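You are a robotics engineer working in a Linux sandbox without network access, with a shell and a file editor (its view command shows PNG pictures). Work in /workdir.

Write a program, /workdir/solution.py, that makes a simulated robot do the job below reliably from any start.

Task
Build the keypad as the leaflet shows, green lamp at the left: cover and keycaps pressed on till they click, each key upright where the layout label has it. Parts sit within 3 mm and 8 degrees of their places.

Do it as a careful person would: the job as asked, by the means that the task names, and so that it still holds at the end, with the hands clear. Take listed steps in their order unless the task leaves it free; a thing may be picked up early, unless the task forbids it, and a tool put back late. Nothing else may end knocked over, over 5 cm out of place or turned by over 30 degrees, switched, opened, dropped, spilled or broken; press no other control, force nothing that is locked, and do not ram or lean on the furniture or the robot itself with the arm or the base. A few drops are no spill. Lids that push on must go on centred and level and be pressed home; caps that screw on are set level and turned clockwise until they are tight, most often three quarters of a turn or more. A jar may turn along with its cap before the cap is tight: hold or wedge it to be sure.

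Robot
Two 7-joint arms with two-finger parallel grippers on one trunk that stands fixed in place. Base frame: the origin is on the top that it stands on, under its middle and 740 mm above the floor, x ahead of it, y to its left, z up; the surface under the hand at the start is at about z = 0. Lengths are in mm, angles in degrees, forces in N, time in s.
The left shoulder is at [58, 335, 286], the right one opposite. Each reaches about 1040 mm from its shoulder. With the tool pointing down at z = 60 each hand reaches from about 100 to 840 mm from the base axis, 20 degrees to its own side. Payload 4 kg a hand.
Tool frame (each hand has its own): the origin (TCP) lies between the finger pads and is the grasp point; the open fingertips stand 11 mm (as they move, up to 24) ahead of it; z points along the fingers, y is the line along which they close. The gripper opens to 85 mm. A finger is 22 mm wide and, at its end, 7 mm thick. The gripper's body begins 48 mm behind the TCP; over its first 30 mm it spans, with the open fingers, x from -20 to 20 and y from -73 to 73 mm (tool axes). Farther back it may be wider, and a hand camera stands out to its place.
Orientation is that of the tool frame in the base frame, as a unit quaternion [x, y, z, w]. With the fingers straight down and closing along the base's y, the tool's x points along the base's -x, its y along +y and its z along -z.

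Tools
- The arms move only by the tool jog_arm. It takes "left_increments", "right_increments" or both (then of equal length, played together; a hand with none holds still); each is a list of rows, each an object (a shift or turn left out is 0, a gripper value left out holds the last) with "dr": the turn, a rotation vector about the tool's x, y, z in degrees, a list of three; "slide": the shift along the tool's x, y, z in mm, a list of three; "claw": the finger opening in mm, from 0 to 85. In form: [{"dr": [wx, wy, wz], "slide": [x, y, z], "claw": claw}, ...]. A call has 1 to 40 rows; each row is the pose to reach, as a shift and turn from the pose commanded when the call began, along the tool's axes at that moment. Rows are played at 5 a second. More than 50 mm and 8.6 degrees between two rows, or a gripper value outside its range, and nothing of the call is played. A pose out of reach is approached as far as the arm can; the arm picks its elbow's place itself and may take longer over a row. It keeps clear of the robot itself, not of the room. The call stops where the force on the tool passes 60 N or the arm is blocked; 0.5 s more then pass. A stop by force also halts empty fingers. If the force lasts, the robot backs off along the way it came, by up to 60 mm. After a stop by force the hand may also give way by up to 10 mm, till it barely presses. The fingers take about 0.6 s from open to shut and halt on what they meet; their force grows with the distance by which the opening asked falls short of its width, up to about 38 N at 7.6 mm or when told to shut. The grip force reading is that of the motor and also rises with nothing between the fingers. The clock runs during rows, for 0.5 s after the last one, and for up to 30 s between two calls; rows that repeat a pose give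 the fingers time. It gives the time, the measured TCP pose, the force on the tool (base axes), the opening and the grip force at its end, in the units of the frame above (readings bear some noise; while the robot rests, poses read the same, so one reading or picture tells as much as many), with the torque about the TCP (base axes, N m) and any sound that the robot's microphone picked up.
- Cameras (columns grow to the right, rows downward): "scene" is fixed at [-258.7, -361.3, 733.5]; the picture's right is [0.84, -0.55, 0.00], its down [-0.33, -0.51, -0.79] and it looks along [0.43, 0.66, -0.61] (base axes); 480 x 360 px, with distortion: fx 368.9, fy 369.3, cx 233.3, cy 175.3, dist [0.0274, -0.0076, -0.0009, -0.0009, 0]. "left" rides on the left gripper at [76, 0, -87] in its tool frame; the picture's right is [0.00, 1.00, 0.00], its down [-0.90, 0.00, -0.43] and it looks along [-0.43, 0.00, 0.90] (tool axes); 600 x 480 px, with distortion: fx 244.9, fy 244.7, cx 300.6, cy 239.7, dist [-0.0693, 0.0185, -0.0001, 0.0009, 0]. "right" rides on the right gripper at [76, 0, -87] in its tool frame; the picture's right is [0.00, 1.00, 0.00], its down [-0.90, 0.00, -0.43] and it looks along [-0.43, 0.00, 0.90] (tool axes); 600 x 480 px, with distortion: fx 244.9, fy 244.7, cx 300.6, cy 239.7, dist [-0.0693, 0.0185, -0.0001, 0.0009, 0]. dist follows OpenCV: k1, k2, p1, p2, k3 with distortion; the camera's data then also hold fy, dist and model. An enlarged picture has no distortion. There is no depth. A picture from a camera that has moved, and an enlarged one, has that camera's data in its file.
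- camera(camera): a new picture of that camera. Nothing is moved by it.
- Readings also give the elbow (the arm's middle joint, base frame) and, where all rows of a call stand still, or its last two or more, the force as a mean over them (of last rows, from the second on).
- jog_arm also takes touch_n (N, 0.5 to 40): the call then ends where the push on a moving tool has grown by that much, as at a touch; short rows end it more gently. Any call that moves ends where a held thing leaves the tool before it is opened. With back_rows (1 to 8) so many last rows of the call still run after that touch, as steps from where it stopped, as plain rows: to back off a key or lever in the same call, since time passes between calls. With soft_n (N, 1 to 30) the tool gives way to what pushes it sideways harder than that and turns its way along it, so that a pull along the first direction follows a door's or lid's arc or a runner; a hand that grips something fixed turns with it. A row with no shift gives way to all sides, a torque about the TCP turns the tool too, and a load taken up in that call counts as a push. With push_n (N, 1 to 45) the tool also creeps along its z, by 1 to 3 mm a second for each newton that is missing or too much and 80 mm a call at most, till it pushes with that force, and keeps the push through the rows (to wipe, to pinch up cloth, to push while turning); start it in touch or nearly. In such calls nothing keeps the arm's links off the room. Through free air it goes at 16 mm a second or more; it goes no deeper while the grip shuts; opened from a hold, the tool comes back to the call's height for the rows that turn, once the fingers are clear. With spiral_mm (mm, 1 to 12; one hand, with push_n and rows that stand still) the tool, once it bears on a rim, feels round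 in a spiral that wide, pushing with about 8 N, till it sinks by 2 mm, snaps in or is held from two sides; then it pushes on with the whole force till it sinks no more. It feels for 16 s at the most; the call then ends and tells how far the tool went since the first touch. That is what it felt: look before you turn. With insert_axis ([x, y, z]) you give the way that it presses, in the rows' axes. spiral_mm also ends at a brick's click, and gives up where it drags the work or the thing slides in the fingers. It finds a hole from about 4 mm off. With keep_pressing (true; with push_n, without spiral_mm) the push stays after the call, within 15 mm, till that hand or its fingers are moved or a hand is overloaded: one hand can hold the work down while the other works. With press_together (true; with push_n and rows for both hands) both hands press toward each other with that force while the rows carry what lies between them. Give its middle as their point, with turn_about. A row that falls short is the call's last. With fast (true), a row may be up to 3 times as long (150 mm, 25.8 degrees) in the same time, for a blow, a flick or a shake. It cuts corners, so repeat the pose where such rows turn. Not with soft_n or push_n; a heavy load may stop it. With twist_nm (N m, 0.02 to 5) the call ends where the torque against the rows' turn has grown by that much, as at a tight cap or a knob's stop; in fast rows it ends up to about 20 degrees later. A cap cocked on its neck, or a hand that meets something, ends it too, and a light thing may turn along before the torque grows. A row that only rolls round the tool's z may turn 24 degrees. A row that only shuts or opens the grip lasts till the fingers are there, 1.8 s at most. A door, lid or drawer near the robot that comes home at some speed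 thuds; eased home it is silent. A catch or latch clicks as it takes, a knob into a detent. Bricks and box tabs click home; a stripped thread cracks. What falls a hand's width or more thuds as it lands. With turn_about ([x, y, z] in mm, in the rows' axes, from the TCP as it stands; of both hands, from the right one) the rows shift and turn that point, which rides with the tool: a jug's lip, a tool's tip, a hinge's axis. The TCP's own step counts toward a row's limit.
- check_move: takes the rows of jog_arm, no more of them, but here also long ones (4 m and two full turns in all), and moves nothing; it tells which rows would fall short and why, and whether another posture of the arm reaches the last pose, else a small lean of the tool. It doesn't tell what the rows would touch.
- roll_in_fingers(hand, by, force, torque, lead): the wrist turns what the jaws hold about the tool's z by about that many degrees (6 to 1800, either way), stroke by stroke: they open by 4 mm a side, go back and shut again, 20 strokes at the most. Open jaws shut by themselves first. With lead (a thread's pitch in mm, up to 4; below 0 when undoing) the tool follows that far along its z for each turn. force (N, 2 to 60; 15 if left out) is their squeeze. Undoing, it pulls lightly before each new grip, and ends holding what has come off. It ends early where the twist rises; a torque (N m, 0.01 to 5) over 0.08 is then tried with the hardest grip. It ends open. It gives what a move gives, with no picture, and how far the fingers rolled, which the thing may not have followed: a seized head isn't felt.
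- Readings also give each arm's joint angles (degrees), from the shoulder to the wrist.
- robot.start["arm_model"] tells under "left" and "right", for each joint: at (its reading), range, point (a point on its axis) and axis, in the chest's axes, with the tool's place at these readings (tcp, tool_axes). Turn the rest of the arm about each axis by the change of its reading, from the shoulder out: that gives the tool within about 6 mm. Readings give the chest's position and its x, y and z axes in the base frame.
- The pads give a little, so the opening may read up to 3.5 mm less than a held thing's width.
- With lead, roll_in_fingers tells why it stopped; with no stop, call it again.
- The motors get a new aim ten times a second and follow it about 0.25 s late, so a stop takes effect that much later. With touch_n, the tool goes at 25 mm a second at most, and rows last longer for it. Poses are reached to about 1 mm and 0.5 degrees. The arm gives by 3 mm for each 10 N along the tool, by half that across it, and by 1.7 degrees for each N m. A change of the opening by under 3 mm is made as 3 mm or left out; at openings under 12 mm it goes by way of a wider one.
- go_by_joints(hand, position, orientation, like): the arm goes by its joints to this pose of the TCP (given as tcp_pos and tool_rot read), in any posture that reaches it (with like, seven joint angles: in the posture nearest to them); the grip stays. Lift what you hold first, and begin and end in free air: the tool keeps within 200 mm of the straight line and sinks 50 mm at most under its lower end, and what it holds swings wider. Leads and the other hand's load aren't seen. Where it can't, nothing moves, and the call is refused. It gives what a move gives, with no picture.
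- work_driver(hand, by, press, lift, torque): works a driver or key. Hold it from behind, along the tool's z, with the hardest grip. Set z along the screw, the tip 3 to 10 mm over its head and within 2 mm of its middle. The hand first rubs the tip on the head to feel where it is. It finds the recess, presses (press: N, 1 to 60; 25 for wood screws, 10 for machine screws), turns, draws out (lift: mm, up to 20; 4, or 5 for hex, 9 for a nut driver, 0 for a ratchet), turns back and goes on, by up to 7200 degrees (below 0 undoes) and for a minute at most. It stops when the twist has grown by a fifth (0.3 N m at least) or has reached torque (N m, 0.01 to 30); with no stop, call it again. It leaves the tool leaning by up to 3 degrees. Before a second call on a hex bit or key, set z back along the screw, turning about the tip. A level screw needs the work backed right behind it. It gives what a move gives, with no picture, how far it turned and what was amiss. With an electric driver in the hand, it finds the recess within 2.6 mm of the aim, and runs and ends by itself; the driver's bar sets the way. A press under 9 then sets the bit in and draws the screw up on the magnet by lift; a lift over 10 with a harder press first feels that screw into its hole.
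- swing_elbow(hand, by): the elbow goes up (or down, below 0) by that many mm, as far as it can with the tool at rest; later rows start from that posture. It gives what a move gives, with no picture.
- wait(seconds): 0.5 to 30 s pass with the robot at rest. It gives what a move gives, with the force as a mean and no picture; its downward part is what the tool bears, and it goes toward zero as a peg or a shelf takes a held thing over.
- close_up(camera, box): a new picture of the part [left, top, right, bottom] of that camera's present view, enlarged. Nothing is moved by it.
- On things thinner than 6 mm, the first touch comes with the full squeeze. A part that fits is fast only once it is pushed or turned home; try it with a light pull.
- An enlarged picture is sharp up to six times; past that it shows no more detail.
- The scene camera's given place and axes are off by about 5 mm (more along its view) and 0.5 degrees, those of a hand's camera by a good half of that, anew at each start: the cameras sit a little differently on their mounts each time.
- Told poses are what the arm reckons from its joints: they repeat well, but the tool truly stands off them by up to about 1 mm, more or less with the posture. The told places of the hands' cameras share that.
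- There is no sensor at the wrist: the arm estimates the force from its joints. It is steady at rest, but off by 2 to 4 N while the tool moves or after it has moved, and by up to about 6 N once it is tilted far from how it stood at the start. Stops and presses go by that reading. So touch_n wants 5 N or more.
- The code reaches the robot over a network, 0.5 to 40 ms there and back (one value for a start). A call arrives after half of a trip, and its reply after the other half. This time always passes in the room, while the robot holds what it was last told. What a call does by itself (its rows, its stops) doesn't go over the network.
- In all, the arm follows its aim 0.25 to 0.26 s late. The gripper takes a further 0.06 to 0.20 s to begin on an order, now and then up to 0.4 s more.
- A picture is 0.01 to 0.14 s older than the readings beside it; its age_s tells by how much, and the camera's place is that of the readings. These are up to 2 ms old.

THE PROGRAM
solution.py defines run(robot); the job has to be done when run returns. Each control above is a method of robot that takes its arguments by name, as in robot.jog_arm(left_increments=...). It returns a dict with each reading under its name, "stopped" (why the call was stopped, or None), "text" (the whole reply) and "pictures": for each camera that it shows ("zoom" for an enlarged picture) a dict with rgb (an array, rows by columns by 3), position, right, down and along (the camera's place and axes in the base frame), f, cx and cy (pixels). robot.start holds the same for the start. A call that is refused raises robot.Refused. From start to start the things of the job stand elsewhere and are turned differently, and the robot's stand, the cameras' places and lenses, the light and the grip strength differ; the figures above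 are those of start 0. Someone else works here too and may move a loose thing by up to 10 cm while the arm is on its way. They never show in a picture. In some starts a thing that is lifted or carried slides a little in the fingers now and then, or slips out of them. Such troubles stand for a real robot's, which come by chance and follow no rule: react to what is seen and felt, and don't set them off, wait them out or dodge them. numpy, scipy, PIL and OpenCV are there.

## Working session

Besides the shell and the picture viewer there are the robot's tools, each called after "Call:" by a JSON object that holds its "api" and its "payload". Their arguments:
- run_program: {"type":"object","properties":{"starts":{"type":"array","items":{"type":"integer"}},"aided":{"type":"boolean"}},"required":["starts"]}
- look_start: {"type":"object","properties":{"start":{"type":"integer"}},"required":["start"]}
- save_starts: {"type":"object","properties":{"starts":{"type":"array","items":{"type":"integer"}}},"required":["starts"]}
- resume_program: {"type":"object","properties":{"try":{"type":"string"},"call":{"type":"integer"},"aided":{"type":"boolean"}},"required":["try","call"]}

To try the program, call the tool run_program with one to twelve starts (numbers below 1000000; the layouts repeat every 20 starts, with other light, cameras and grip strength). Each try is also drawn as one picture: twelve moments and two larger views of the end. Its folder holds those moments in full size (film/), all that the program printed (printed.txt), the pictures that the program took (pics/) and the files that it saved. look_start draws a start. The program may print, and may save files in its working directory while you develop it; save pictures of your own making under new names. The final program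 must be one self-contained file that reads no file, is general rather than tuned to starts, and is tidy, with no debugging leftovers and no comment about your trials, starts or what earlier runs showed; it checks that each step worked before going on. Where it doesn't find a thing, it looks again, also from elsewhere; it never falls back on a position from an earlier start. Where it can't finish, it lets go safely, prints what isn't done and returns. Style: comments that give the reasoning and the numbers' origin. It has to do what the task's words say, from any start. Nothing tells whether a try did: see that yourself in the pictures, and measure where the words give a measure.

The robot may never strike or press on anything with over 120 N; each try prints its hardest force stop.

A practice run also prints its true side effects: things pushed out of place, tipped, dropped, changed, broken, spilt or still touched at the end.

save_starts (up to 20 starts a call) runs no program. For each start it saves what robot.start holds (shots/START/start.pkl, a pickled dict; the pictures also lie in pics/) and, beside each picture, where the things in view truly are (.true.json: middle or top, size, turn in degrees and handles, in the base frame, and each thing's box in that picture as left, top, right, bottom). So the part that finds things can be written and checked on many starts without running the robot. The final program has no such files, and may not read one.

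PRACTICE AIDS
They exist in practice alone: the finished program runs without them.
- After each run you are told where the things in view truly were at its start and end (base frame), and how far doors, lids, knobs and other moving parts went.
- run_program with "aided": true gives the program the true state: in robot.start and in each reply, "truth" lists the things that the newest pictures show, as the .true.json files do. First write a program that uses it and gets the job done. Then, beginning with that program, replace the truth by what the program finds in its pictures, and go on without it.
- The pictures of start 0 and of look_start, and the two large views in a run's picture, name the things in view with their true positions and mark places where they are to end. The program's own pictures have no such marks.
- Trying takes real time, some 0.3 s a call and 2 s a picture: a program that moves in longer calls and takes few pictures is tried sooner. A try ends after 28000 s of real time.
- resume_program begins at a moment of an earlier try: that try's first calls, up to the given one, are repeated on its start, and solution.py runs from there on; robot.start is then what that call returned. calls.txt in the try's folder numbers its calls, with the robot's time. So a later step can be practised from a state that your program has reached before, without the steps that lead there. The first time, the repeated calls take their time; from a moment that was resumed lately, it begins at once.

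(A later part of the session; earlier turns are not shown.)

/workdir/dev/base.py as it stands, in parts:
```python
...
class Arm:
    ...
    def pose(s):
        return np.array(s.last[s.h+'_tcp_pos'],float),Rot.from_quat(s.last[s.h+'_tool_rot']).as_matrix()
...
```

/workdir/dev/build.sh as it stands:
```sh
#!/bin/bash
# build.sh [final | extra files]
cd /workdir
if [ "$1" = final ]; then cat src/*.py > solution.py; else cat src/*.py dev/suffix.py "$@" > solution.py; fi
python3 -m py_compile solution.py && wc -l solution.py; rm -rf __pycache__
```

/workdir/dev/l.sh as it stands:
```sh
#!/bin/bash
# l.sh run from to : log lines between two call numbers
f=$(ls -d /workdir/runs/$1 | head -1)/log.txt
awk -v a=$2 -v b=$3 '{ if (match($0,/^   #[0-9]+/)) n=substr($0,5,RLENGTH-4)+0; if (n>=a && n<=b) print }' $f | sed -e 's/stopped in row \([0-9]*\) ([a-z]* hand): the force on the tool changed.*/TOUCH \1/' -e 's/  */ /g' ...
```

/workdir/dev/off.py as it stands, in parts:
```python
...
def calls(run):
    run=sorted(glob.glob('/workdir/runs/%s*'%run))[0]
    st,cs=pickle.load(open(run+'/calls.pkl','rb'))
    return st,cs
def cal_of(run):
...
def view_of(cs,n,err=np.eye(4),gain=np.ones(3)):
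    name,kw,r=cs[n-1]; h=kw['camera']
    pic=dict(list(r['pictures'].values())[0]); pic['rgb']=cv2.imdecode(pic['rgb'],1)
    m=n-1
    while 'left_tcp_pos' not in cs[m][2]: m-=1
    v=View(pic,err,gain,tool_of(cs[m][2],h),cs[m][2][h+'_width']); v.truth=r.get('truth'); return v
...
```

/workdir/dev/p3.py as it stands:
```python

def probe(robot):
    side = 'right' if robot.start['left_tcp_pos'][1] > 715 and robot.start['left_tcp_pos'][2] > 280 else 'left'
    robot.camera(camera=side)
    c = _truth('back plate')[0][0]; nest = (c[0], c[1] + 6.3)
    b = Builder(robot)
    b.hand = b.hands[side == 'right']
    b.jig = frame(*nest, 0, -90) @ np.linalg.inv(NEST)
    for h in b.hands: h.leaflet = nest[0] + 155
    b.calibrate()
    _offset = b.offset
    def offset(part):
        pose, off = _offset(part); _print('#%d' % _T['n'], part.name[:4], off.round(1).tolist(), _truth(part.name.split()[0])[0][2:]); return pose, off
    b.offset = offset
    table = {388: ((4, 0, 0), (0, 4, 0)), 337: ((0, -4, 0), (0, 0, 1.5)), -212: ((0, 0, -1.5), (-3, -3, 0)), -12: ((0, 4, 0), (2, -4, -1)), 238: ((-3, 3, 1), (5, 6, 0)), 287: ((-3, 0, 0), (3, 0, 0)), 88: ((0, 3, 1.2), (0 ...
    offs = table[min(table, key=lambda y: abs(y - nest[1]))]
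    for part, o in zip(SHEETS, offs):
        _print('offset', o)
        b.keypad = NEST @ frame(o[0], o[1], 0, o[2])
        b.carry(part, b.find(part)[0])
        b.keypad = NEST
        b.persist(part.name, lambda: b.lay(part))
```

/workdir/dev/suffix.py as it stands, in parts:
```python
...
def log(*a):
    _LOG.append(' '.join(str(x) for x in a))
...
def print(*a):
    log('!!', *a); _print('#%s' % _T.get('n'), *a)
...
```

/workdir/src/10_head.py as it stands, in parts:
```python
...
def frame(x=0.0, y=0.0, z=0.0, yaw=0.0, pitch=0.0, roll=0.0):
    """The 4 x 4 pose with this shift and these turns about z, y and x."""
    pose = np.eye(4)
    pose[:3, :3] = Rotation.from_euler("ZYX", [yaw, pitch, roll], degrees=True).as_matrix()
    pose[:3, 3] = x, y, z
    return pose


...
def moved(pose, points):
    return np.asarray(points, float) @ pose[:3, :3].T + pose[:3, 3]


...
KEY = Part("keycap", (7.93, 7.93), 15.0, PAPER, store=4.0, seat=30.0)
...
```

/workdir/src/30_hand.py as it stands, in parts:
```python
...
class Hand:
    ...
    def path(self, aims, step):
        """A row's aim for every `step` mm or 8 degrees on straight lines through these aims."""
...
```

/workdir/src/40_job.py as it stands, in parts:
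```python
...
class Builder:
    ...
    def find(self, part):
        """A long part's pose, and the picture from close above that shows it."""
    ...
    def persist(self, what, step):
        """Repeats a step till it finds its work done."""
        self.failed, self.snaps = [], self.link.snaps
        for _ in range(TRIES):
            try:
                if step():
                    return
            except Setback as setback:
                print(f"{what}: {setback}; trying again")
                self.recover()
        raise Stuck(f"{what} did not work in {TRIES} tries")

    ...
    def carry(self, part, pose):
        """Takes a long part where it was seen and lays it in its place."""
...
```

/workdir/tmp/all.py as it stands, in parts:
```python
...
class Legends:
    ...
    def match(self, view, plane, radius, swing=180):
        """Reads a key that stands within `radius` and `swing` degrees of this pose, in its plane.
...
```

Call:
{"api": "resume_program", "payload": {"try": "053_start20", "call": 52, "aided": true}}

```text
start 20: the program ran to its end; ended at 269 s after 119 calls; force stops 0; side effects: none; picture: runs/061_start20/film.png
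truly, at the start (base frame, mm): keypad back plate middle [38.0, 636.0, 7.0], turned 105.0 degrees; keypad circuit sheet middle [382.0, 630.0, 28.0], turned -91.0 degrees; rubber dome sheet middle [300.0, 634.0, 31.0], turned -89.0 degrees; keypad cover middle [384.0, 339.0, 8.0], turned -89.0 degrees; keycap middle [263.0, -65.0, 12.0], turned -99.0 degrees; keycap middle [216.0, -59.0, 12.0], turned -93.0 degrees; keycap middle [314.0, -71.0, 12.0], turned -96.0 degrees; keycap middle [229.0, 44.0, 12.0], turned -101.0 degrees; keycap middle [361.0, -80.0, 12.0], turned -96.0 degrees; keycap middle [326.0, 26.0, 12.0], turned -93.0 degrees; keycap middle [319.0, -23.0, 12.0], turned -95.0 degrees; keycap middle [222.0, -6.0, 12.0], turned -99.0 degrees; keycap middle [285.0, 86.0, 12.0], turned -94.0 degrees; keycap middle [383.0, 71.0, 12.0], turned -95.0 degrees; keycap middle [272.0, -15.0, 12.0], turned -102.0 degrees; keycap middle [237.0, 92.0, 12.0], turned -98.0 degrees
truly, at the end (base frame, mm): keypad back plate middle [276.0, 332.0, 19.0], turned -90.0 degrees; keypad circuit sheet middle [275.0, 339.0, 20.0], turned -90.0 degrees; rubber dome sheet middle [276.0, 338.0, 24.0], turned -90.0 degrees; keypad cover middle [384.0, 339.0, 8.0], turned -89.0 degrees; keycap middle [263.0, -65.0, 12.0], turned -99.0 degrees; keycap middle [216.0, -59.0, 12.0], turned -93.0 degrees; keycap middle [314.0, -71.0, 12.0], turned -96.0 degrees; keycap middle [229.0, 44.0, 12.0], turned -101.0 degrees; keycap middle [361.0, -80.0, 12.0], turned -96.0 degrees; keycap middle [326.0, 26.0, 12.0], turned -93.0 degrees; keycap middle [319.0, -23.0, 12.0], turned -95.0 degrees; keycap middle [222.0, -6.0, 12.0], turned -99.0 degrees; keycap middle [285.0, 86.0, 12.0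], turned -94.0 degrees; keycap middle [383.0, 71.0, 12.0], turned -95.0 degrees; keycap middle [272.0, -15.0, 12.0], turned -102.0 degrees; keycap middle [237.0, 92.0, 12.0], turned -98.0 degrees
offset (0, -4, 0)
#54 circ [0.3, -3.8, 4.4, 0.2, -0.1, 9.7] (10, [20.0, 29.0])
#94 circ [-1.1, 0.8, 0.4, 0.0, 0.0, 0.7] (0, [20.0, 21.0])
offset (0, 0, 1.5)
#119 dome [-0.0, 0.8, 0.4, -0.0, 0.2, -0.3] (0, [21.0, 26.0])
calls 119 real s 150
```

Call:
{"api": "resume_program", "payload": {"try": "053_start39", "call": 58, "aided": true}}

```text
start 39: the program ran to its end; ended at 237 s after 103 calls; force stops 0; side effects: none; picture: runs/062_start39/film.png
truly, at the start (base frame, mm): keypad back plate middle [236.0, 504.0, 7.0], turned -55.0 degrees; keypad circuit sheet middle [432.0, 530.0, 28.0], turned -91.0 degrees; rubber dome sheet middle [350.0, 534.0, 31.0], turned -89.0 degrees; keypad cover middle [442.0, 264.0, 8.0], turned 96.0 degrees; keycap middle [244.0, -158.0, 12.0], turned -93.0 degrees; keycap middle [197.0, -157.0, 12.0], turned -88.0 degrees; keycap middle [295.0, -159.0, 12.0], turned -90.0 degrees; keycap middle [200.0, -53.0, 12.0], turned -96.0 degrees; keycap middle [344.0, -163.0, 12.0], turned -90.0 degrees; keycap middle [299.0, -61.0, 12.0], turned -87.0 degrees; keycap middle [296.0, -111.0, 12.0], turned -90.0 degrees; keycap middle [198.0, -103.0, 12.0], turned -93.0 degrees; keycap middle [251.0, -6.0, 12.0], turned -88.0 degrees; keycap middle [350.0, -11.0, 12.0], turned -90.0 degrees; keycap middle [249.0, -107.0, 12.0], turned -96.0 degrees; keycap middle [203.0, -4.0, 12.0], turned -92.0 degrees
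truly, at the end (base frame, mm): keypad back plate middle [325.0, 232.0, 19.0], turned -90.0 degrees; keypad circuit sheet middle [324.0, 238.0, 20.0], turned -90.0 degrees; rubber dome sheet middle [325.0, 238.0, 24.0], turned -90.0 degrees; keypad cover middle [442.0, 264.0, 8.0], turned 96.0 degrees; keycap middle [244.0, -158.0, 12.0], turned -93.0 degrees; keycap middle [197.0, -157.0, 12.0], turned -88.0 degrees; keycap middle [295.0, -159.0, 12.0], turned -90.0 degrees; keycap middle [200.0, -53.0, 12.0], turned -96.0 degrees; keycap middle [344.0, -163.0, 12.0], turned -90.0 degrees; keycap middle [299.0, -61.0, 12.0], turned -87.0 degrees; keycap middle [296.0, -111.0, 12.0], turned -90.0 degrees; keycap middle [198.0, -103.0, 12.0], turned -93.0 degrees; keycap middle [251.0, -6.0, 12.0], turned -88.0 degrees; keycap middle [350.0, -11.0, 12.0], turned -90.0 degrees; keycap middle [249.0, -107.0, 12.0], turned -96.0 degrees; keycap middle [203.0, -4.0, 12.0], turned -92.0 degrees
offset (-3, 3, 1)
#47 circ [-3.5, 3.0, 5.4, 0.9, -0.2, 11.2] (11, [20.0, 31.0])
#59 circ [0.8, -0.5, 0.2, -0.3, -0.1, 0.2] (0, [20.0, 21.0])
offset (5, 6, 0)
#81 dome [4.9, 6.0, 5.3, -0.2, 0.0, 12.1] (12, [21.0, 37.0])
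#93 dome [3.5, 2.7, 4.8, -0.1, -0.1, 11.0] (11, [21.0, 35.0])
#103 dome [-0.6, -0.5, 0.3, -0.0, 0.0, -0.1] (0, [21.0, 26.0])
calls 103 real s 146
```

Call:
{"api": "resume_program", "payload": {"try": "053_start43", "call": 57, "aided": true}}

```text
start 43: the program ran to its end; ended at 203 s after 88 calls; force stops 0; side effects: none; picture: runs/063_start43/film.png
truly, at the start (base frame, mm): keypad back plate middle [173.0, 596.0, 7.0], turned -65.0 degrees; keypad circuit sheet middle [437.0, 583.0, 28.0], turned -94.0 degrees; rubber dome sheet middle [350.0, 584.0, 31.0], turned -89.0 degrees; keypad cover middle [438.0, 273.0, 8.0], turned -93.0 degrees; keycap middle [285.0, -82.0, 12.0], turned -83.0 degrees; keycap middle [238.0, -90.0, 12.0], turned -77.0 degrees; keycap middle [335.0, -74.0, 12.0], turned -80.0 degrees; keycap middle [222.0, 12.0, 12.0], turned -85.0 degrees; keycap middle [383.0, -69.0, 12.0], turned -79.0 degrees; keycap middle [321.0, 23.0, 12.0], turned -76.0 degrees; keycap middle [327.0, -27.0, 12.0], turned -79.0 degrees; keycap middle [229.0, -37.0, 12.0], turned -83.0 degrees; keycap middle [264.0, 68.0, 12.0], turned -78.0 degrees; keycap middle [362.0, 82.0, 12.0], turned -79.0 degrees; keycap middle [280.0, -32.0, 12.0], turned -86.0 degrees; keycap middle [216.0, 61.0, 12.0], turned -82.0 degrees
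truly, at the end (base frame, mm): keypad back plate middle [325.0, 282.0, 19.0], turned -90.0 degrees; keypad circuit sheet middle [326.0, 289.0, 20.0], turned -90.0 degrees; rubber dome sheet middle [325.0, 289.0, 24.0], turned -90.0 degrees; keypad cover middle [438.0, 273.0, 8.0], turned -93.0 degrees; keycap middle [285.0, -82.0, 12.0], turned -83.0 degrees; keycap middle [238.0, -90.0, 12.0], turned -77.0 degrees; keycap middle [335.0, -74.0, 12.0], turned -80.0 degrees; keycap middle [222.0, 12.0, 12.0], turned -85.0 degrees; keycap middle [383.0, -69.0, 12.0], turned -79.0 degrees; keycap middle [321.0, 23.0, 12.0], turned -76.0 degrees; keycap middle [327.0, -27.0, 12.0], turned -79.0 degrees; keycap middle [229.0, -37.0, 12.0], turned -83.0 degrees; keycap middle [264.0, 68.0, 12.0], turned -78.0 degrees; keycap middle [362.0, 82.0, 12.0], turned -79.0 degrees; keycap middle [280.0, -32.0, 12.0], turned -86.0 degrees; keycap middle [216.0, 61.0, 12.0], turned -82.0 degrees
offset (-3, 0, 0)
#56 circ [-0.8, 0.7, -0.0, 0.0, -0.0, 0.2] (0, [20.0, 21.0])
offset (3, 0, 0)
#78 dome [1.6, 0.9, 4.2, 0.1, -0.1, 9.5] (10, [21.0, 35.0])
#88 dome [-1.0, 0.2, 0.1, 0.1, 0.2, -0.2] (0, [21.0, 26.0])
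calls 88 real s 116
```

```bash
cd /workdir && dev/l.sh 061_start20 54 94 120 | grep -v 'measure\|close_up' | awk 'NR<4 || NR>24' ; python3 - <<'E'
s=open('/workdir/dev/p3.py').read()
s=s.replace("        b.carry(part, b.find(part)[0])\n","        b.persist('x', lambda: b.carry(part, b.find(part)[0]) or True)\n")
open('/workdir/dev/p3.py','w').write(s)
E
dev/build.sh dev/p3.py
```

```text
 sight_jig [-0.14 0.09 -0.15 -0.01]
 #55 t=168.7 l 8 [ 269.5 535.5 231.4 -181.05 -18.3 ] F [-0.8, -2.5, 0.7] w 85.2 0.1 j [-31, 14, 3, 108, 10, 73, 31] 
 #56 t=170.8 l 8 [ 199.5 729.6 300.1 -180.11 0. ] F [0.1, -2.9, 1.7] w 85.2 0.1 j [-61, 16, 13, 89, -4, 76, 75] 
 #83 t=215.8 r 8 [270.4 336.2 61.4 -89.6 -0.16] F [-3.2, -0.5, 1.1] w 0.0 29.9 j [74, 69, 6, 33, -6, 78, 20] 
 #84 t=216.7 r 2 [269.9 338.2 55.7 -90.16 -0.08] F [-3.5, -0.7, 2.7] w 0.0 30.7 j [74, 69, 6, 34, -6, 77, 19] 
 #85 t=217.6 r 2 [270.3 337.4 55.2 -89.59 0.16] F [-3.4, -1.2, 3.0] w 0.0 30.6 j [74, 69, 6, 34, -6, 77, 20] 
 #86 t=218.5 r 2 [270.2 337.5 55.2 -90.16 -0.08] F [-2.1, -0.9, 3.3] w 0.0 31.2 j [74, 69, 6, 34, -6, 77, 19] 
 #87 t=219.4 r 2 [269.6 337.7 55.8 -89.59 0.32] F [-2.1, -0.6, 3.2] w 0.0 30.3 j [74, 69, 6, 34, -6, 77, 20] 
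 #88 t=221.7 r 9 [270.4 337.5 49.6 -89.59 0.24] F [-2.5, -1.1, 6.5] w 0.0 30.4 j [74, 69, 6, 35, -6, 76, 20] 
 #89 t=224.8 r 13 [276.1 337.7 47.6 -89.59 0.16] F [-4.1, -0.5, 1.8] w 0.0 30.3 j [73, 70, 6, 34, -6, 77, 20] 
 #90 t=226.5 r 6 [276.4 338.2 68.8 -89.59 0.32] F [-2.7, 0.2, 1.4] w 0.0 30.5 j [73, 69, 6, 32, -6, 79, 20] 
 #91 t=228.6 r 8 [ 251.7 338. 98.4 -134.97 -1.49] F [-3.0, -1.8, 1.6] w 85.2 0.0 j [77, 68, 14, 29, -14, 85, -25] 
 #92 t=230.7 r 8 [ 227.6 336.8 107.9 -179.99 -2.75] F [-3.4, -0.1, 1.7] w 85.2 0.2 j [79, 65, 19, 34, -20, 84, -69] 
 #93 t=231.5 r swing_elbow [ 227.6 336.8 107.7 -179.99 -2.75] F [-3.4, 0.1, 1.6] w 85.2 0.0 j [79, 65, 19, 34, -20, 84, 
 sight_jig [ 0.02 -0.08 -0.19 0.01]
1650 solution.py
```

Call:
{"api": "resume_program", "payload": {"try": "053_start38", "call": 50, "aided": true}}

```text
start 38: the program ran to its end; ended at 215 s after 87 calls; force stops 0; side effects: none; picture: runs/064_start38/film.png
truly, at the start (base frame, mm): keypad back plate middle [70.0, 626.0, 7.0], turned -116.0 degrees; keypad circuit sheet middle [432.0, 680.0, 28.0], turned -91.0 degrees; rubber dome sheet middle [350.0, 684.0, 31.0], turned -89.0 degrees; keypad cover middle [431.0, 390.0, 8.0], turned -88.0 degrees; keycap middle [198.0, 20.0, 12.0], turned -111.0 degrees; keycap middle [153.0, 34.0, 12.0], turned -105.0 degrees; keycap middle [246.0, 4.0, 12.0], turned -107.0 degrees; keycap middle [186.0, 132.0, 12.0], turned -113.0 degrees; keycap middle [291.0, -14.0, 12.0], turned -107.0 degrees; keycap middle [278.0, 96.0, 12.0], turned -104.0 degrees; keycap middle [261.0, 50.0, 12.0], turned -107.0 degrees; keycap middle [169.0, 86.0, 12.0], turned -110.0 degrees; keycap middle [249.0, 163.0, 12.0], turned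 -105.0 degrees; keycap middle [342.0, 129.0, 12.0], turned -107.0 degrees; keycap middle [217.0, 67.0, 12.0], turned -113.0 degrees; keycap middle [204.0, 178.0, 12.0], turned -109.0 degrees
truly, at the end (base frame, mm): keypad back plate middle [325.0, 381.0, 19.0], turned -90.0 degrees; keypad circuit sheet middle [325.0, 388.0, 20.0], turned -90.0 degrees; rubber dome sheet middle [326.0, 388.0, 24.0], turned -90.0 degrees; keypad cover middle [431.0, 390.0, 8.0], turned -88.0 degrees; keycap middle [198.0, 20.0, 12.0], turned -111.0 degrees; keycap middle [153.0, 34.0, 12.0], turned -105.0 degrees; keycap middle [246.0, 4.0, 12.0], turned -107.0 degrees; keycap middle [186.0, 132.0, 12.0], turned -113.0 degrees; keycap middle [291.0, -14.0, 12.0], turned -107.0 degrees; keycap middle [278.0, 96.0, 12.0], turned -104.0 degrees; keycap middle [261.0, 50.0, 12.0], turned -107.0 degrees; keycap middle [169.0, 86.0, 12.0], turned -110.0 degrees; keycap middle [249.0, 163.0, 12.0], turned -105.0 degrees; keycap middle [342.0, 129.0, 12.0], turned -107.0 degrees; keycap middle [217.0, 67.0, 12.0], turned -113.0 degrees; keycap middle [204.0, 178.0, 12.0], turned -109.0 degrees
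offset (4, 0, 0)
#58 circ [3.8, 1.5, 5.2, -0.0, 0.1, 11.6] (12, [20.0, 31.0])
#68 circ [0.1, -0.5, 0.2, -0.2, 0.2, 0.4] (0, [20.0, 21.0])
offset (0, 4, 0)
#87 dome [0.0, 0.8, 0.1, -0.1, 0.0, 1.9] (0, [21.0, 26.0])
calls 87 real s 127
```

Call:
{"api": "resume_program", "payload": {"try": "046_start16", "call": 93, "aided": true}}

```text
start 16: the program ran to its end; ended at 321 s after 100 calls; force stops 0; side effects: none; picture: runs/065_start16/film.png
truly, at the start (base frame, mm): keypad circuit sheet middle [432.0, 80.0, 28.0], turned -91.0 degrees; rubber dome sheet middle [350.0, 85.0, 31.0], turned -89.0 degrees; keypad cover middle [439.0, -219.0, 8.0], turned -87.0 degrees; keycap middle [219.0, -571.0, 12.0], turned -103.0 degrees; keycap middle [172.0, -562.0, 12.0], turned -97.0 degrees; keycap middle [269.0, -581.0, 12.0], turned -100.0 degrees; keycap middle [192.0, -461.0, 12.0], turned -105.0 degrees; keycap middle [316.0, -593.0, 12.0], turned -100.0 degrees; keycap middle [288.0, -485.0, 12.0], turned -97.0 degrees; keycap middle [277.0, -533.0, 12.0], turned -99.0 degrees; keycap middle [182.0, -509.0, 12.0], turned -103.0 degrees; keycap middle [251.0, -423.0, 12.0], turned -98.0 degrees; keycap middle [348.0, -444.0, 12.0], turned -99.0 degrees; keycap middle [232.0, -522.0, 12.0], turned -106.0 degrees; keycap middle [204.0, -413.0, 12.0], turned -102.0 degrees; keycap middle [338.0, -494.0, 12.0], turned -109.0 degrees
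truly, at the end (base frame, mm): keypad back plate middle [326.0, -219.0, 19.0], turned -90.0 degrees; keypad circuit sheet middle [325.0, -214.0, 20.0], turned -90.0 degrees; rubber dome sheet middle [325.0, -213.0, 24.0], turned -90.0 degrees; keypad cover middle [439.0, -219.0, 8.0], turned -87.0 degrees; keycap middle [219.0, -571.0, 12.0], turned -103.0 degrees; keycap middle [172.0, -562.0, 12.0], turned -97.0 degrees; keycap middle [269.0, -581.0, 12.0], turned -100.0 degrees; keycap middle [192.0, -461.0, 12.0], turned -105.0 degrees; keycap middle [316.0, -593.0, 12.0], turned -100.0 degrees; keycap middle [288.0, -485.0, 12.0], turned -97.0 degrees; keycap middle [277.0, -533.0, 12.0], turned -99.0 degrees; keycap middle [182.0, -509.0, 12.0], turned -103.0 degrees; keycap middle [251.0, -423.0, 12.0], turned -98.0 degrees; keycap middle [348.0, -444.0, 12.0], turned -99.0 degrees; keycap middle [232.0, -522.0, 12.0], turned -106.0 degrees; keycap middle [204.0, -413.0, 12.0], turned -102.0 degrees
offset (0, 0, -1.5)
#57 circ [0.8, 1.5, 3.6, -1.0, 1.7, 0.0] (2, [20.0, 28.0])
#68 circ [-0.4, -1.0, 0.0, -0.0, -0.1, 0.8] (0, [20.0, 21.0])
offset (-3, -3, 0)
#91 dome [-3.8, -2.8, 4.0, -0.5, 0.3, 9.7] (10, [20.0, 35.0])
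#100 dome [0.1, 0.2, 0.2, -0.0, -0.2, -0.0] (0, [21.0, 26.0])
calls 100 real s 151
```

Call:
{"api": "resume_program", "payload": {"try": "046_start45", "call": 61, "aided": true}}

```text
start 45: the program ran to its end; ended at 265 s after 115 calls; force stops 0; side effects: none; picture: runs/066_start45/film.png
truly, at the start (base frame, mm): keypad back plate middle [139.0, 93.0, 7.0], turned -86.0 degrees; keypad circuit sheet middle [430.0, 280.0, 28.0], turned -89.0 degrees; rubber dome sheet middle [350.0, 285.0, 31.0], turned -89.0 degrees; keypad cover middle [429.0, -9.0, 8.0], turned -92.0 degrees; keycap middle [217.0, -379.0, 12.0], turned -102.0 degrees; keycap middle [170.0, -371.0, 12.0], turned -97.0 degrees; keycap middle [267.0, -388.0, 12.0], turned -99.0 degrees; keycap middle [190.0, -269.0, 12.0], turned -105.0 degrees; keycap middle [314.0, -400.0, 12.0], turned -99.0 degrees; keycap middle [286.0, -292.0, 12.0], turned -96.0 degrees; keycap middle [275.0, -341.0, 12.0], turned -99.0 degrees; keycap middle [180.0, -318.0, 12.0], turned -102.0 degrees; keycap middle [248.0, -230.0, 12.0], turned -97.0 degrees; keycap middle [345.0, -251.0, 12.0], turned -99.0 degrees; keycap middle [230.0, -330.0, 12.0], turned -105.0 degrees; keycap middle [201.0, -221.0, 12.0], turned -101.0 degrees
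truly, at the end (base frame, mm): keypad back plate middle [326.0, -18.0, 19.0], turned -90.0 degrees; keypad circuit sheet middle [326.0, -11.0, 20.0], turned -90.0 degrees; rubber dome sheet middle [326.0, -12.0, 24.0], turned -90.0 degrees; keypad cover middle [429.0, -9.0, 8.0], turned -92.0 degrees; keycap middle [217.0, -379.0, 12.0], turned -102.0 degrees; keycap middle [170.0, -371.0, 12.0], turned -97.0 degrees; keycap middle [267.0, -388.0, 12.0], turned -99.0 degrees; keycap middle [190.0, -269.0, 12.0], turned -105.0 degrees; keycap middle [314.0, -400.0, 12.0], turned -99.0 degrees; keycap middle [286.0, -292.0, 12.0], turned -96.0 degrees; keycap middle [275.0, -341.0, 12.0], turned -99.0 degrees; keycap middle [180.0, -318.0, 12.0], turned -102.0 degrees; keycap middle [248.0, -230.0, 12.0], turned -97.0 degrees; keycap middle [345.0, -251.0, 12.0], turned -99.0 degrees; keycap middle [230.0, -330.0, 12.0], turned -105.0 degrees; keycap middle [201.0, -221.0, 12.0], turned -101.0 degrees
offset (0, 4, 0)
#54 circ [-0.0, 4.0, 5.6, 0.1, -0.0, 12.9] (13, [20.0, 32.0])
#67 circ [0.3, 2.9, 5.5, 0.2, -0.0, 12.5] (12, [20.0, 31.0])
#81 circ [0.1, -0.3, 0.2, 0.2, 0.0, 0.1] (0, [20.0, 21.0])
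offset (2, -4, -1)
#103 dome [2.4, -3.7, 3.9, -1.2, 0.4, 9.9] (10, [20.0, 34.0])
#115 dome [-0.2, 1.0, 0.3, -0.0, 0.1, -0.2] (0, [21.0, 26.0])
calls 115 real s 171
```

Call:
{"api": "resume_program", "payload": {"try": "053_start33", "call": 87, "aided": true}}

```text
start 33: the program ran to its end; ended at 319 s after 120 calls; force stops 0; side effects: none; picture: runs/067_start33/film.png
truly, at the start (base frame, mm): keypad back plate middle [107.0, 62.0, 7.0], turned 92.0 degrees; keypad circuit sheet middle [432.0, 380.0, 28.0], turned -91.0 degrees; rubber dome sheet middle [350.0, 384.0, 31.0], turned -89.0 degrees; keypad cover middle [435.0, 73.0, 8.0], turned -93.0 degrees; keycap middle [270.0, -299.0, 12.0], turned -101.0 degrees; keycap middle [223.0, -293.0, 12.0], turned -95.0 degrees; keycap middle [320.0, -307.0, 12.0], turned -97.0 degrees; keycap middle [239.0, -190.0, 12.0], turned -103.0 degrees; keycap middle [368.0, -317.0, 12.0], turned -97.0 degrees; keycap middle [336.0, -210.0, 12.0], turned -94.0 degrees; keycap middle [327.0, -259.0, 12.0], turned -97.0 degrees; keycap middle [231.0, -239.0, 12.0], turned -101.0 degrees; keycap middle [296.0, -150.0, 12.0], turned -96.0 degrees; keycap middle [394.0, -167.0, 12.0], turned -97.0 degrees; keycap middle [281.0, -250.0, 12.0], turned -104.0 degrees; keycap middle [249.0, -142.0, 12.0], turned -100.0 degrees
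truly, at the end (base frame, mm): keypad back plate middle [325.0, 81.0, 19.0], turned -90.0 degrees; keypad circuit sheet middle [325.0, 87.0, 20.0], turned -90.0 degrees; rubber dome sheet middle [325.0, 87.0, 24.0], turned -90.0 degrees; keypad cover middle [435.0, 73.0, 8.0], turned -93.0 degrees; keycap middle [270.0, -299.0, 12.0], turned -101.0 degrees; keycap middle [223.0, -293.0, 12.0], turned -95.0 degrees; keycap middle [320.0, -307.0, 12.0], turned -97.0 degrees; keycap middle [368.0, -317.0, 12.0], turned -97.0 degrees; keycap middle [336.0, -210.0, 12.0], turned -94.0 degrees; keycap middle [327.0, -259.0, 12.0], turned -97.0 degrees; keycap middle [296.0, -150.0, 12.0], turned -96.0 degrees; keycap middle [394.0, -167.0, 12.0], turned -97.0 degrees; keycap middle [281.0, -250.0, 12.0], turned -104.0 degrees; keycap middle [249.0, -142.0, 12.0], turned -100.0 degrees; keycap middle [386.0, -217.0, 12.0], turned -107.0 degrees; keycap middle [286.0, -202.0, 12.0], turned -95.0 degrees
offset (0, 3, 1.2)
#56 circ [0.7, 2.7, 3.9, 1.3, -1.7, 0.3] (2, [20.0, 28.0])
#69 circ [0.2, 0.7, 3.9, 0.7, -1.7, 0.3] (2, [20.0, 28.0])
#82 circ [0.1, 0.0, 0.1, -0.2, -0.1, -0.2] (0, [20.0, 21.0])
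offset (0, -3, 0)
#106 dome [0.3, -2.5, 4.2, 0.2, 0.5, 7.8] (8, [21.0, 34.0])
#120 dome [-0.4, -0.2, 0.6, -0.3, -0.2, 0.3] (0, [21.0, 26.0])
calls 120 real s 171
```

```bash
cd /workdir && cat > tmp/i4.py <<'E'
import sys,re,glob; sys.path.insert(0,'/workdir/dev')
from off import *
for r in ('053_start21','053_start33','053_start30','045_start18','045_start34','038_start29','038_start13','046_start47'):
    st,cs=calls(r); cal=cal_of(r)
    L=open(glob.glob('/workdir/runs/%s*'%r)[0]+'/log.txt').read().split('\n'); n=0
    for l in L:
        if l.startswith('   #'): n=int(l.split()[0][1:])
        m=re.match(r'\s+read (\d+) (\S+) other (\S+) \[(.*?)\] vs guess \[(.*?)\] \[\(\[(.*?)\], (\S+), (\d+), \[(.*?)\]',l)
        if not m: continue
        p=np.array(m[4].split(),float); g=np.array(m[5].split(),float); t=np.array(m[6].split(','),float)
        if p[2]<36 or t[2]<40 or np.hypot(*g[:2])<1.0: continue
        v=view_of(cs,n,cal[-1][0]); pose=frame(*p); expected=pose@np.linalg.inv(frame(g[0],g[1],0,g[2]))
        sight = moved(pose, (0, 0, KEY.top)) - v.pose[:3, 3]
        shift = (expected - pose)[:2, 3]
        q=pose[:3,3]+sight * max(shift @ sight[:2], 0) / (sight[:2] @ sight[:2])
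        print(r,n,'raw',p[:3]+(0,0,7.5)-t,'corrected',q+(0,0,7.5)-t)
E
python3 tmp/i4.py
```

```text
053_start21 360 raw [-0.06 -6.6   5.2 ] corrected [-0.05 -0.77 -0.19]
053_start33 291 raw [2.34 0.34 2.19] corrected [-0.12  0.19 -0.07]
053_start33 351 raw [ 0.96  0.64 -0.1 ] corrected [ 0.96  0.64 -0.1 ]
053_start33 457 raw [2.05 0.18 1.6 ] corrected [ 0.02  0.07 -0.25]
053_start30 163 raw [ 0.06 -1.22  2.7 ] corrected [-0.01 -0.2   0.65]
045_start18 270 raw [0.76 1.6  1.6 ] corrected [ 0.73 -0.3  -0.11]
045_start18 463 raw [ 0.18 -0.71 -0.24] corrected [ 0.18 -0.71 -0.24]
045_start34 144 raw [ 2.18 -0.24  1.7 ] corrected [ 0.49 -0.28  0.17]
045_start34 182 raw [1.92 0.35 1.8 ] corrected [-0.01  0.32  0.06]
038_start29 295 raw [3.21 0.33 1.6 ] corrected [ 1.29  0.38 -0.07]
038_start13 356 raw [-0.51 -2.29  1.7 ] corrected [-0.45 -0.39 -0.09]
046_start47 421 raw [ 1.23 -0.38 -0.29] corrected [-0.35 -0.48 -1.29]
```

```bash
cd /workdir; for d in runs/03[78]_* runs/04[456]_* runs/053_*; do grep -H '^!!' $d/log.txt 2>/dev/null | grep -v 'is built' | sed 's/runs\///; s/\/log.txt:!!//; s/; trying again//' | cut -c1-130 | uniq -c | head -5; done | sed 's/^ *//' ; dev/l.sh 053_start24 51 100 170 | grep -B12 -A3 'not in the fingers'
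```

```text
1 038_start15 laying the back plate: the back plate is no longer where it was
10 038_start16 laying the back plate: the back plate is no longer where it was
1 038_start16 Stopped: laying the back plate did not work in 10 tries. Not done: laying the back plate, and all that follows it.
10 038_start17 pressing the cover on: the cover did not click and stay
1 038_start17 Stopped: pressing the cover on did not work in 10 tries. Not done: pressing the cover on, and all that follows it.
1 038_start18 laying the back plate: the back plate is not seen in the fingers
1 038_start18 laying the back plate: the back plate is no longer where it was
1 038_start18 laying the dome sheet: the dome sheet is no longer where it was
1 038_start18 Stopped: laying the dome sheet did not work in 10 tries. Not done: laying the dome sheet, and all that follows it.
10 038_start19 calibrating on the jig: the left arm fell short of its aim
1 038_start19 Stopped: calibrating on the jig did not work in 10 tries. Not done: calibrating on the jig, and all that follows it.
1 038_start22 laying the back plate: the left arm fell short of its aim
1 038_start22 laying the circuit sheet: the left arm fell short of its aim
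1 038_start22 laying the dome sheet: the left arm fell short of its aim
1 038_start22 Stopped: laying the dome sheet did not work in 10 tries. Not done: laying the dome sheet, and all that follows it.
1 038_start25 key 6 of the far row: the keycap did not click and stay
1 038_start25 key 1 of the near row: the keycap did not click and stay
1 038_start27 laying the back plate: there is no free way for the right arm
1 038_start27 key 1 of the far row: there is no free way for the right arm
1 038_start27 key 1 of the far row: there is no free way for the left arm
1 038_start27 key 6 of the far row: the keycap does not go onto its stem
10 038_start27 key 8 of the far row: the keycap is not seen in the fingers
10 038_start28 pressing the cover on: the cover did not click and stay
1 038_start28 Stopped: pressing the cover on did not work in 10 tries. Not done: pressing the cover on, and all that follows it.
1 038_start31 laying the dome sheet: stopped in row 2 (left hand): the held thing left the tool; the commanded pose is now the measu
1 038_start31 key 1 of the far row: the keycap did not click and stay
2 038_start31 key 3 of the far row: the keycap is not seen on its stem
1 038_start31 key 3 of the far row: the fingers met something over the keycap
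1 038_start31 key 4 of the far row: the keycap did not click and stay
1 044_start28 key 5 of the far row: the keycap is not seen where it was
10 045_start16 laying the cover: there is no free way for the right arm
1 045_start16 Stopped: laying the cover did not work in 10 tries. Not done: laying the cover, and all that follows it.
1 045_start17 laying the back plate: the back plate is no longer where it was
1 045_start17 laying the back plate: the left arm fell short of its aim
1 045_start22 key 6 of the far row: the keycap is not seen where it was
1 045_start27 laying the back plate: the back plate is no longer where it was
1 045_start27 laying the back plate: stopped in row 4 (right hand): the held thing left the tool; the commanded pose is now the meas
1 045_start27 Stopped: a keycap was not found standing upright. Not done: key 1 of the far row, and all that follows it.
10 045_start34 key 1 of the near row: the right camera gets no good view of the jig
1 045_start34 Stopped: key 1 of the near row did not work in 10 tries. Not done: key 1 of the near row, and all that follows it.
1 045_start36 Stopped: a keycap was not found standing upright. Not done: key 1 of the far row, and all that follows it.
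10 045_start45 key 2 of the far row: the right camera gets no good view of the jig
1 045_start45 Stopped: key 2 of the far row did not work in 10 tries. Not done: key 2 of the far row, and all that follows it.
2 045_start47 key 1 of the far row: the keycap is not in the fingers
1 045_start47 Stopped: a keycap was not found standing upright. Not done: key 1 of the far row, and all that follows it.
1 045_start49 laying the back plate: the back plate is no longer where it was
1 046_start27 Stopped: the dome sheet was not found. Not done: laying the dome sheet, and all that follows it.
1 046_start36 key 7 of the far row: the keycap is not seen where it was
1 046_start49 laying the back plate: the back plate is not seen in the fingers
1 046_start49 key 5 of the far row: the keycap is not seen where it was
2 046_start49 key 7 of the far row: the keycap is not seen where it was
1 046_start49 key 4 of the near row: the keycap is not seen where it was
1 053_start21 key 4 of the near row: the keycap does not go onto its stem
9 053_start21 key 4 of the near row: the left arm fell short of its aim
1 053_start21 Stopped: key 4 of the near row did not work in 10 tries. Not done: key 4 of the near row, and all that follows it.
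1 053_start24 laying the circuit sheet: the circuit sheet is no longer where it was
1 053_start24 laying the circuit sheet: the circuit sheet is not in the fingers
1 053_start24 key 6 of the near row: the keycap is not seen where it was
1 053_start26 key 5 of the near row: the keycap is not seen where it was
1 053_start30 laying the back plate: the back plate is no longer where it was
1 053_start32 laying the back plate: the back plate is no longer where it was
1 053_start33 pressing the cover on: stopped in row 5 (right hand): the held thing left the tool; the commanded pose is now the meas
1 053_start33 key 3 of the near row: the keycap is not seen where it was
1 053_start37 pressing the cover on: stopped in row 2 (left hand): the held thing left the tool; the commanded pose is now the measu
1 053_start37 Stopped: pressing the cover on did not work in 10 tries. Not done: pressing the cover on, and all that follows it.
 #82 t=140.1 l 10 [ 307.6 262.4 136.7 -179.77 -16.1 ] F [2.2, 1.0, -0.7] w 85.1 0.0 j [9, 20, -2, 121, -3, 54, -10] 
 #83 close_up [65, 0, 535, 375]
 measure circuit sheet 8 [331.61 280.8 33.01 -90.17 -0.13 -5. ] ('vs guess', array([-18.32, 1.5 , -13.01, -0.01, -0.21, 7.45])) [([442.0, 585.0, 28.0], -93.0, 0, [28.0, 2
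 measure circuit sheet 8 [331.45 281.11 32.61 -90.12 -0.29 -5.33] ('vs guess', array([-0.31, -0.13, -0.41, 0.04, -0.16, -0.33])) [([442.0, 585.0, 28.0], -93.0, 0, [28.0, 
 sight_jig [ 0.42 0.09 -0.02 -0.03]
 #84 t=142.8 l 8 [ 320.4 249.5 113.8 -225.1 -18.12] F [1.4, 2.9, 1.9] w 64.0 0.0 j [16, 26, -10, 119, 13, 53, 10] 
 #85 t=144.9 l 8 [ 332.8 235.7 76.6 -270.27 -19.71] F [0.8, 1.1, 2.3] w 64.0 0.1 j [26, 30, -14, 126, 34, 43, 23] 
 #86 close_up [115, 56, 497, 362]
 measure circuit sheet 5 [326.18 280.78 31.4 -90.16 -0.06 -5.36] ('vs guess', array([ 0.34, -5.13, -1.69, -0.02, 0.22, -0.04])) [([442.0, 585.0, 28.0], -93.0, 0, [28.0, 2
 #87 t=147.7 l 11 [ 328.5 234.7 50.8 -270.27 -19.71] F [0.5, 2.2, 2.0] w 64.0 0.0 j [28, 34, -11, 127, 37, 38, 19] 
 #88 t=148.8 l 2 [ 328.5 234.7 50.7 -270.27 -19.71] F [0.5, 2.1, 2.1] w 46.1 0.1 j [28, 34, -11, 127, 37, 38, 19] 
 #89 t=150.4 l 5 [ 328.1 234.7 63.5 -270.11 -19.71] F [-0.2, 0.7, 1.0] w 46.1 0.1 j [27, 32, -12, 127, 35, 40, 21] 
!! laying the circuit sheet: the circuit sheet is not in the fingers; trying again
 #90 t=151.5 l 2 [ 328.1 234.7 63.5 -270.2 -19.62] F [-0.3, 0.6, 1.0] w 57.9 0.0 j [27, 32, -12, 127, 35, 40, 21] 
 #91 t=152.6 l 3 [ 328.2 234.3 89.2 -270.2 -19.62] F [0.7, 0.3, -0.6] w 57.9 0.0 j [26, 28, -15, 126, 32, 45, 24] 
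 #92 t=154.8 l 8 [ 308.5 258.2 103.3 -224.88 -11.38] F [0.1, 0.1, -0.6] w 85.1 0.0 j [13, 22, -10, 128, 12, 42, 12] 
```

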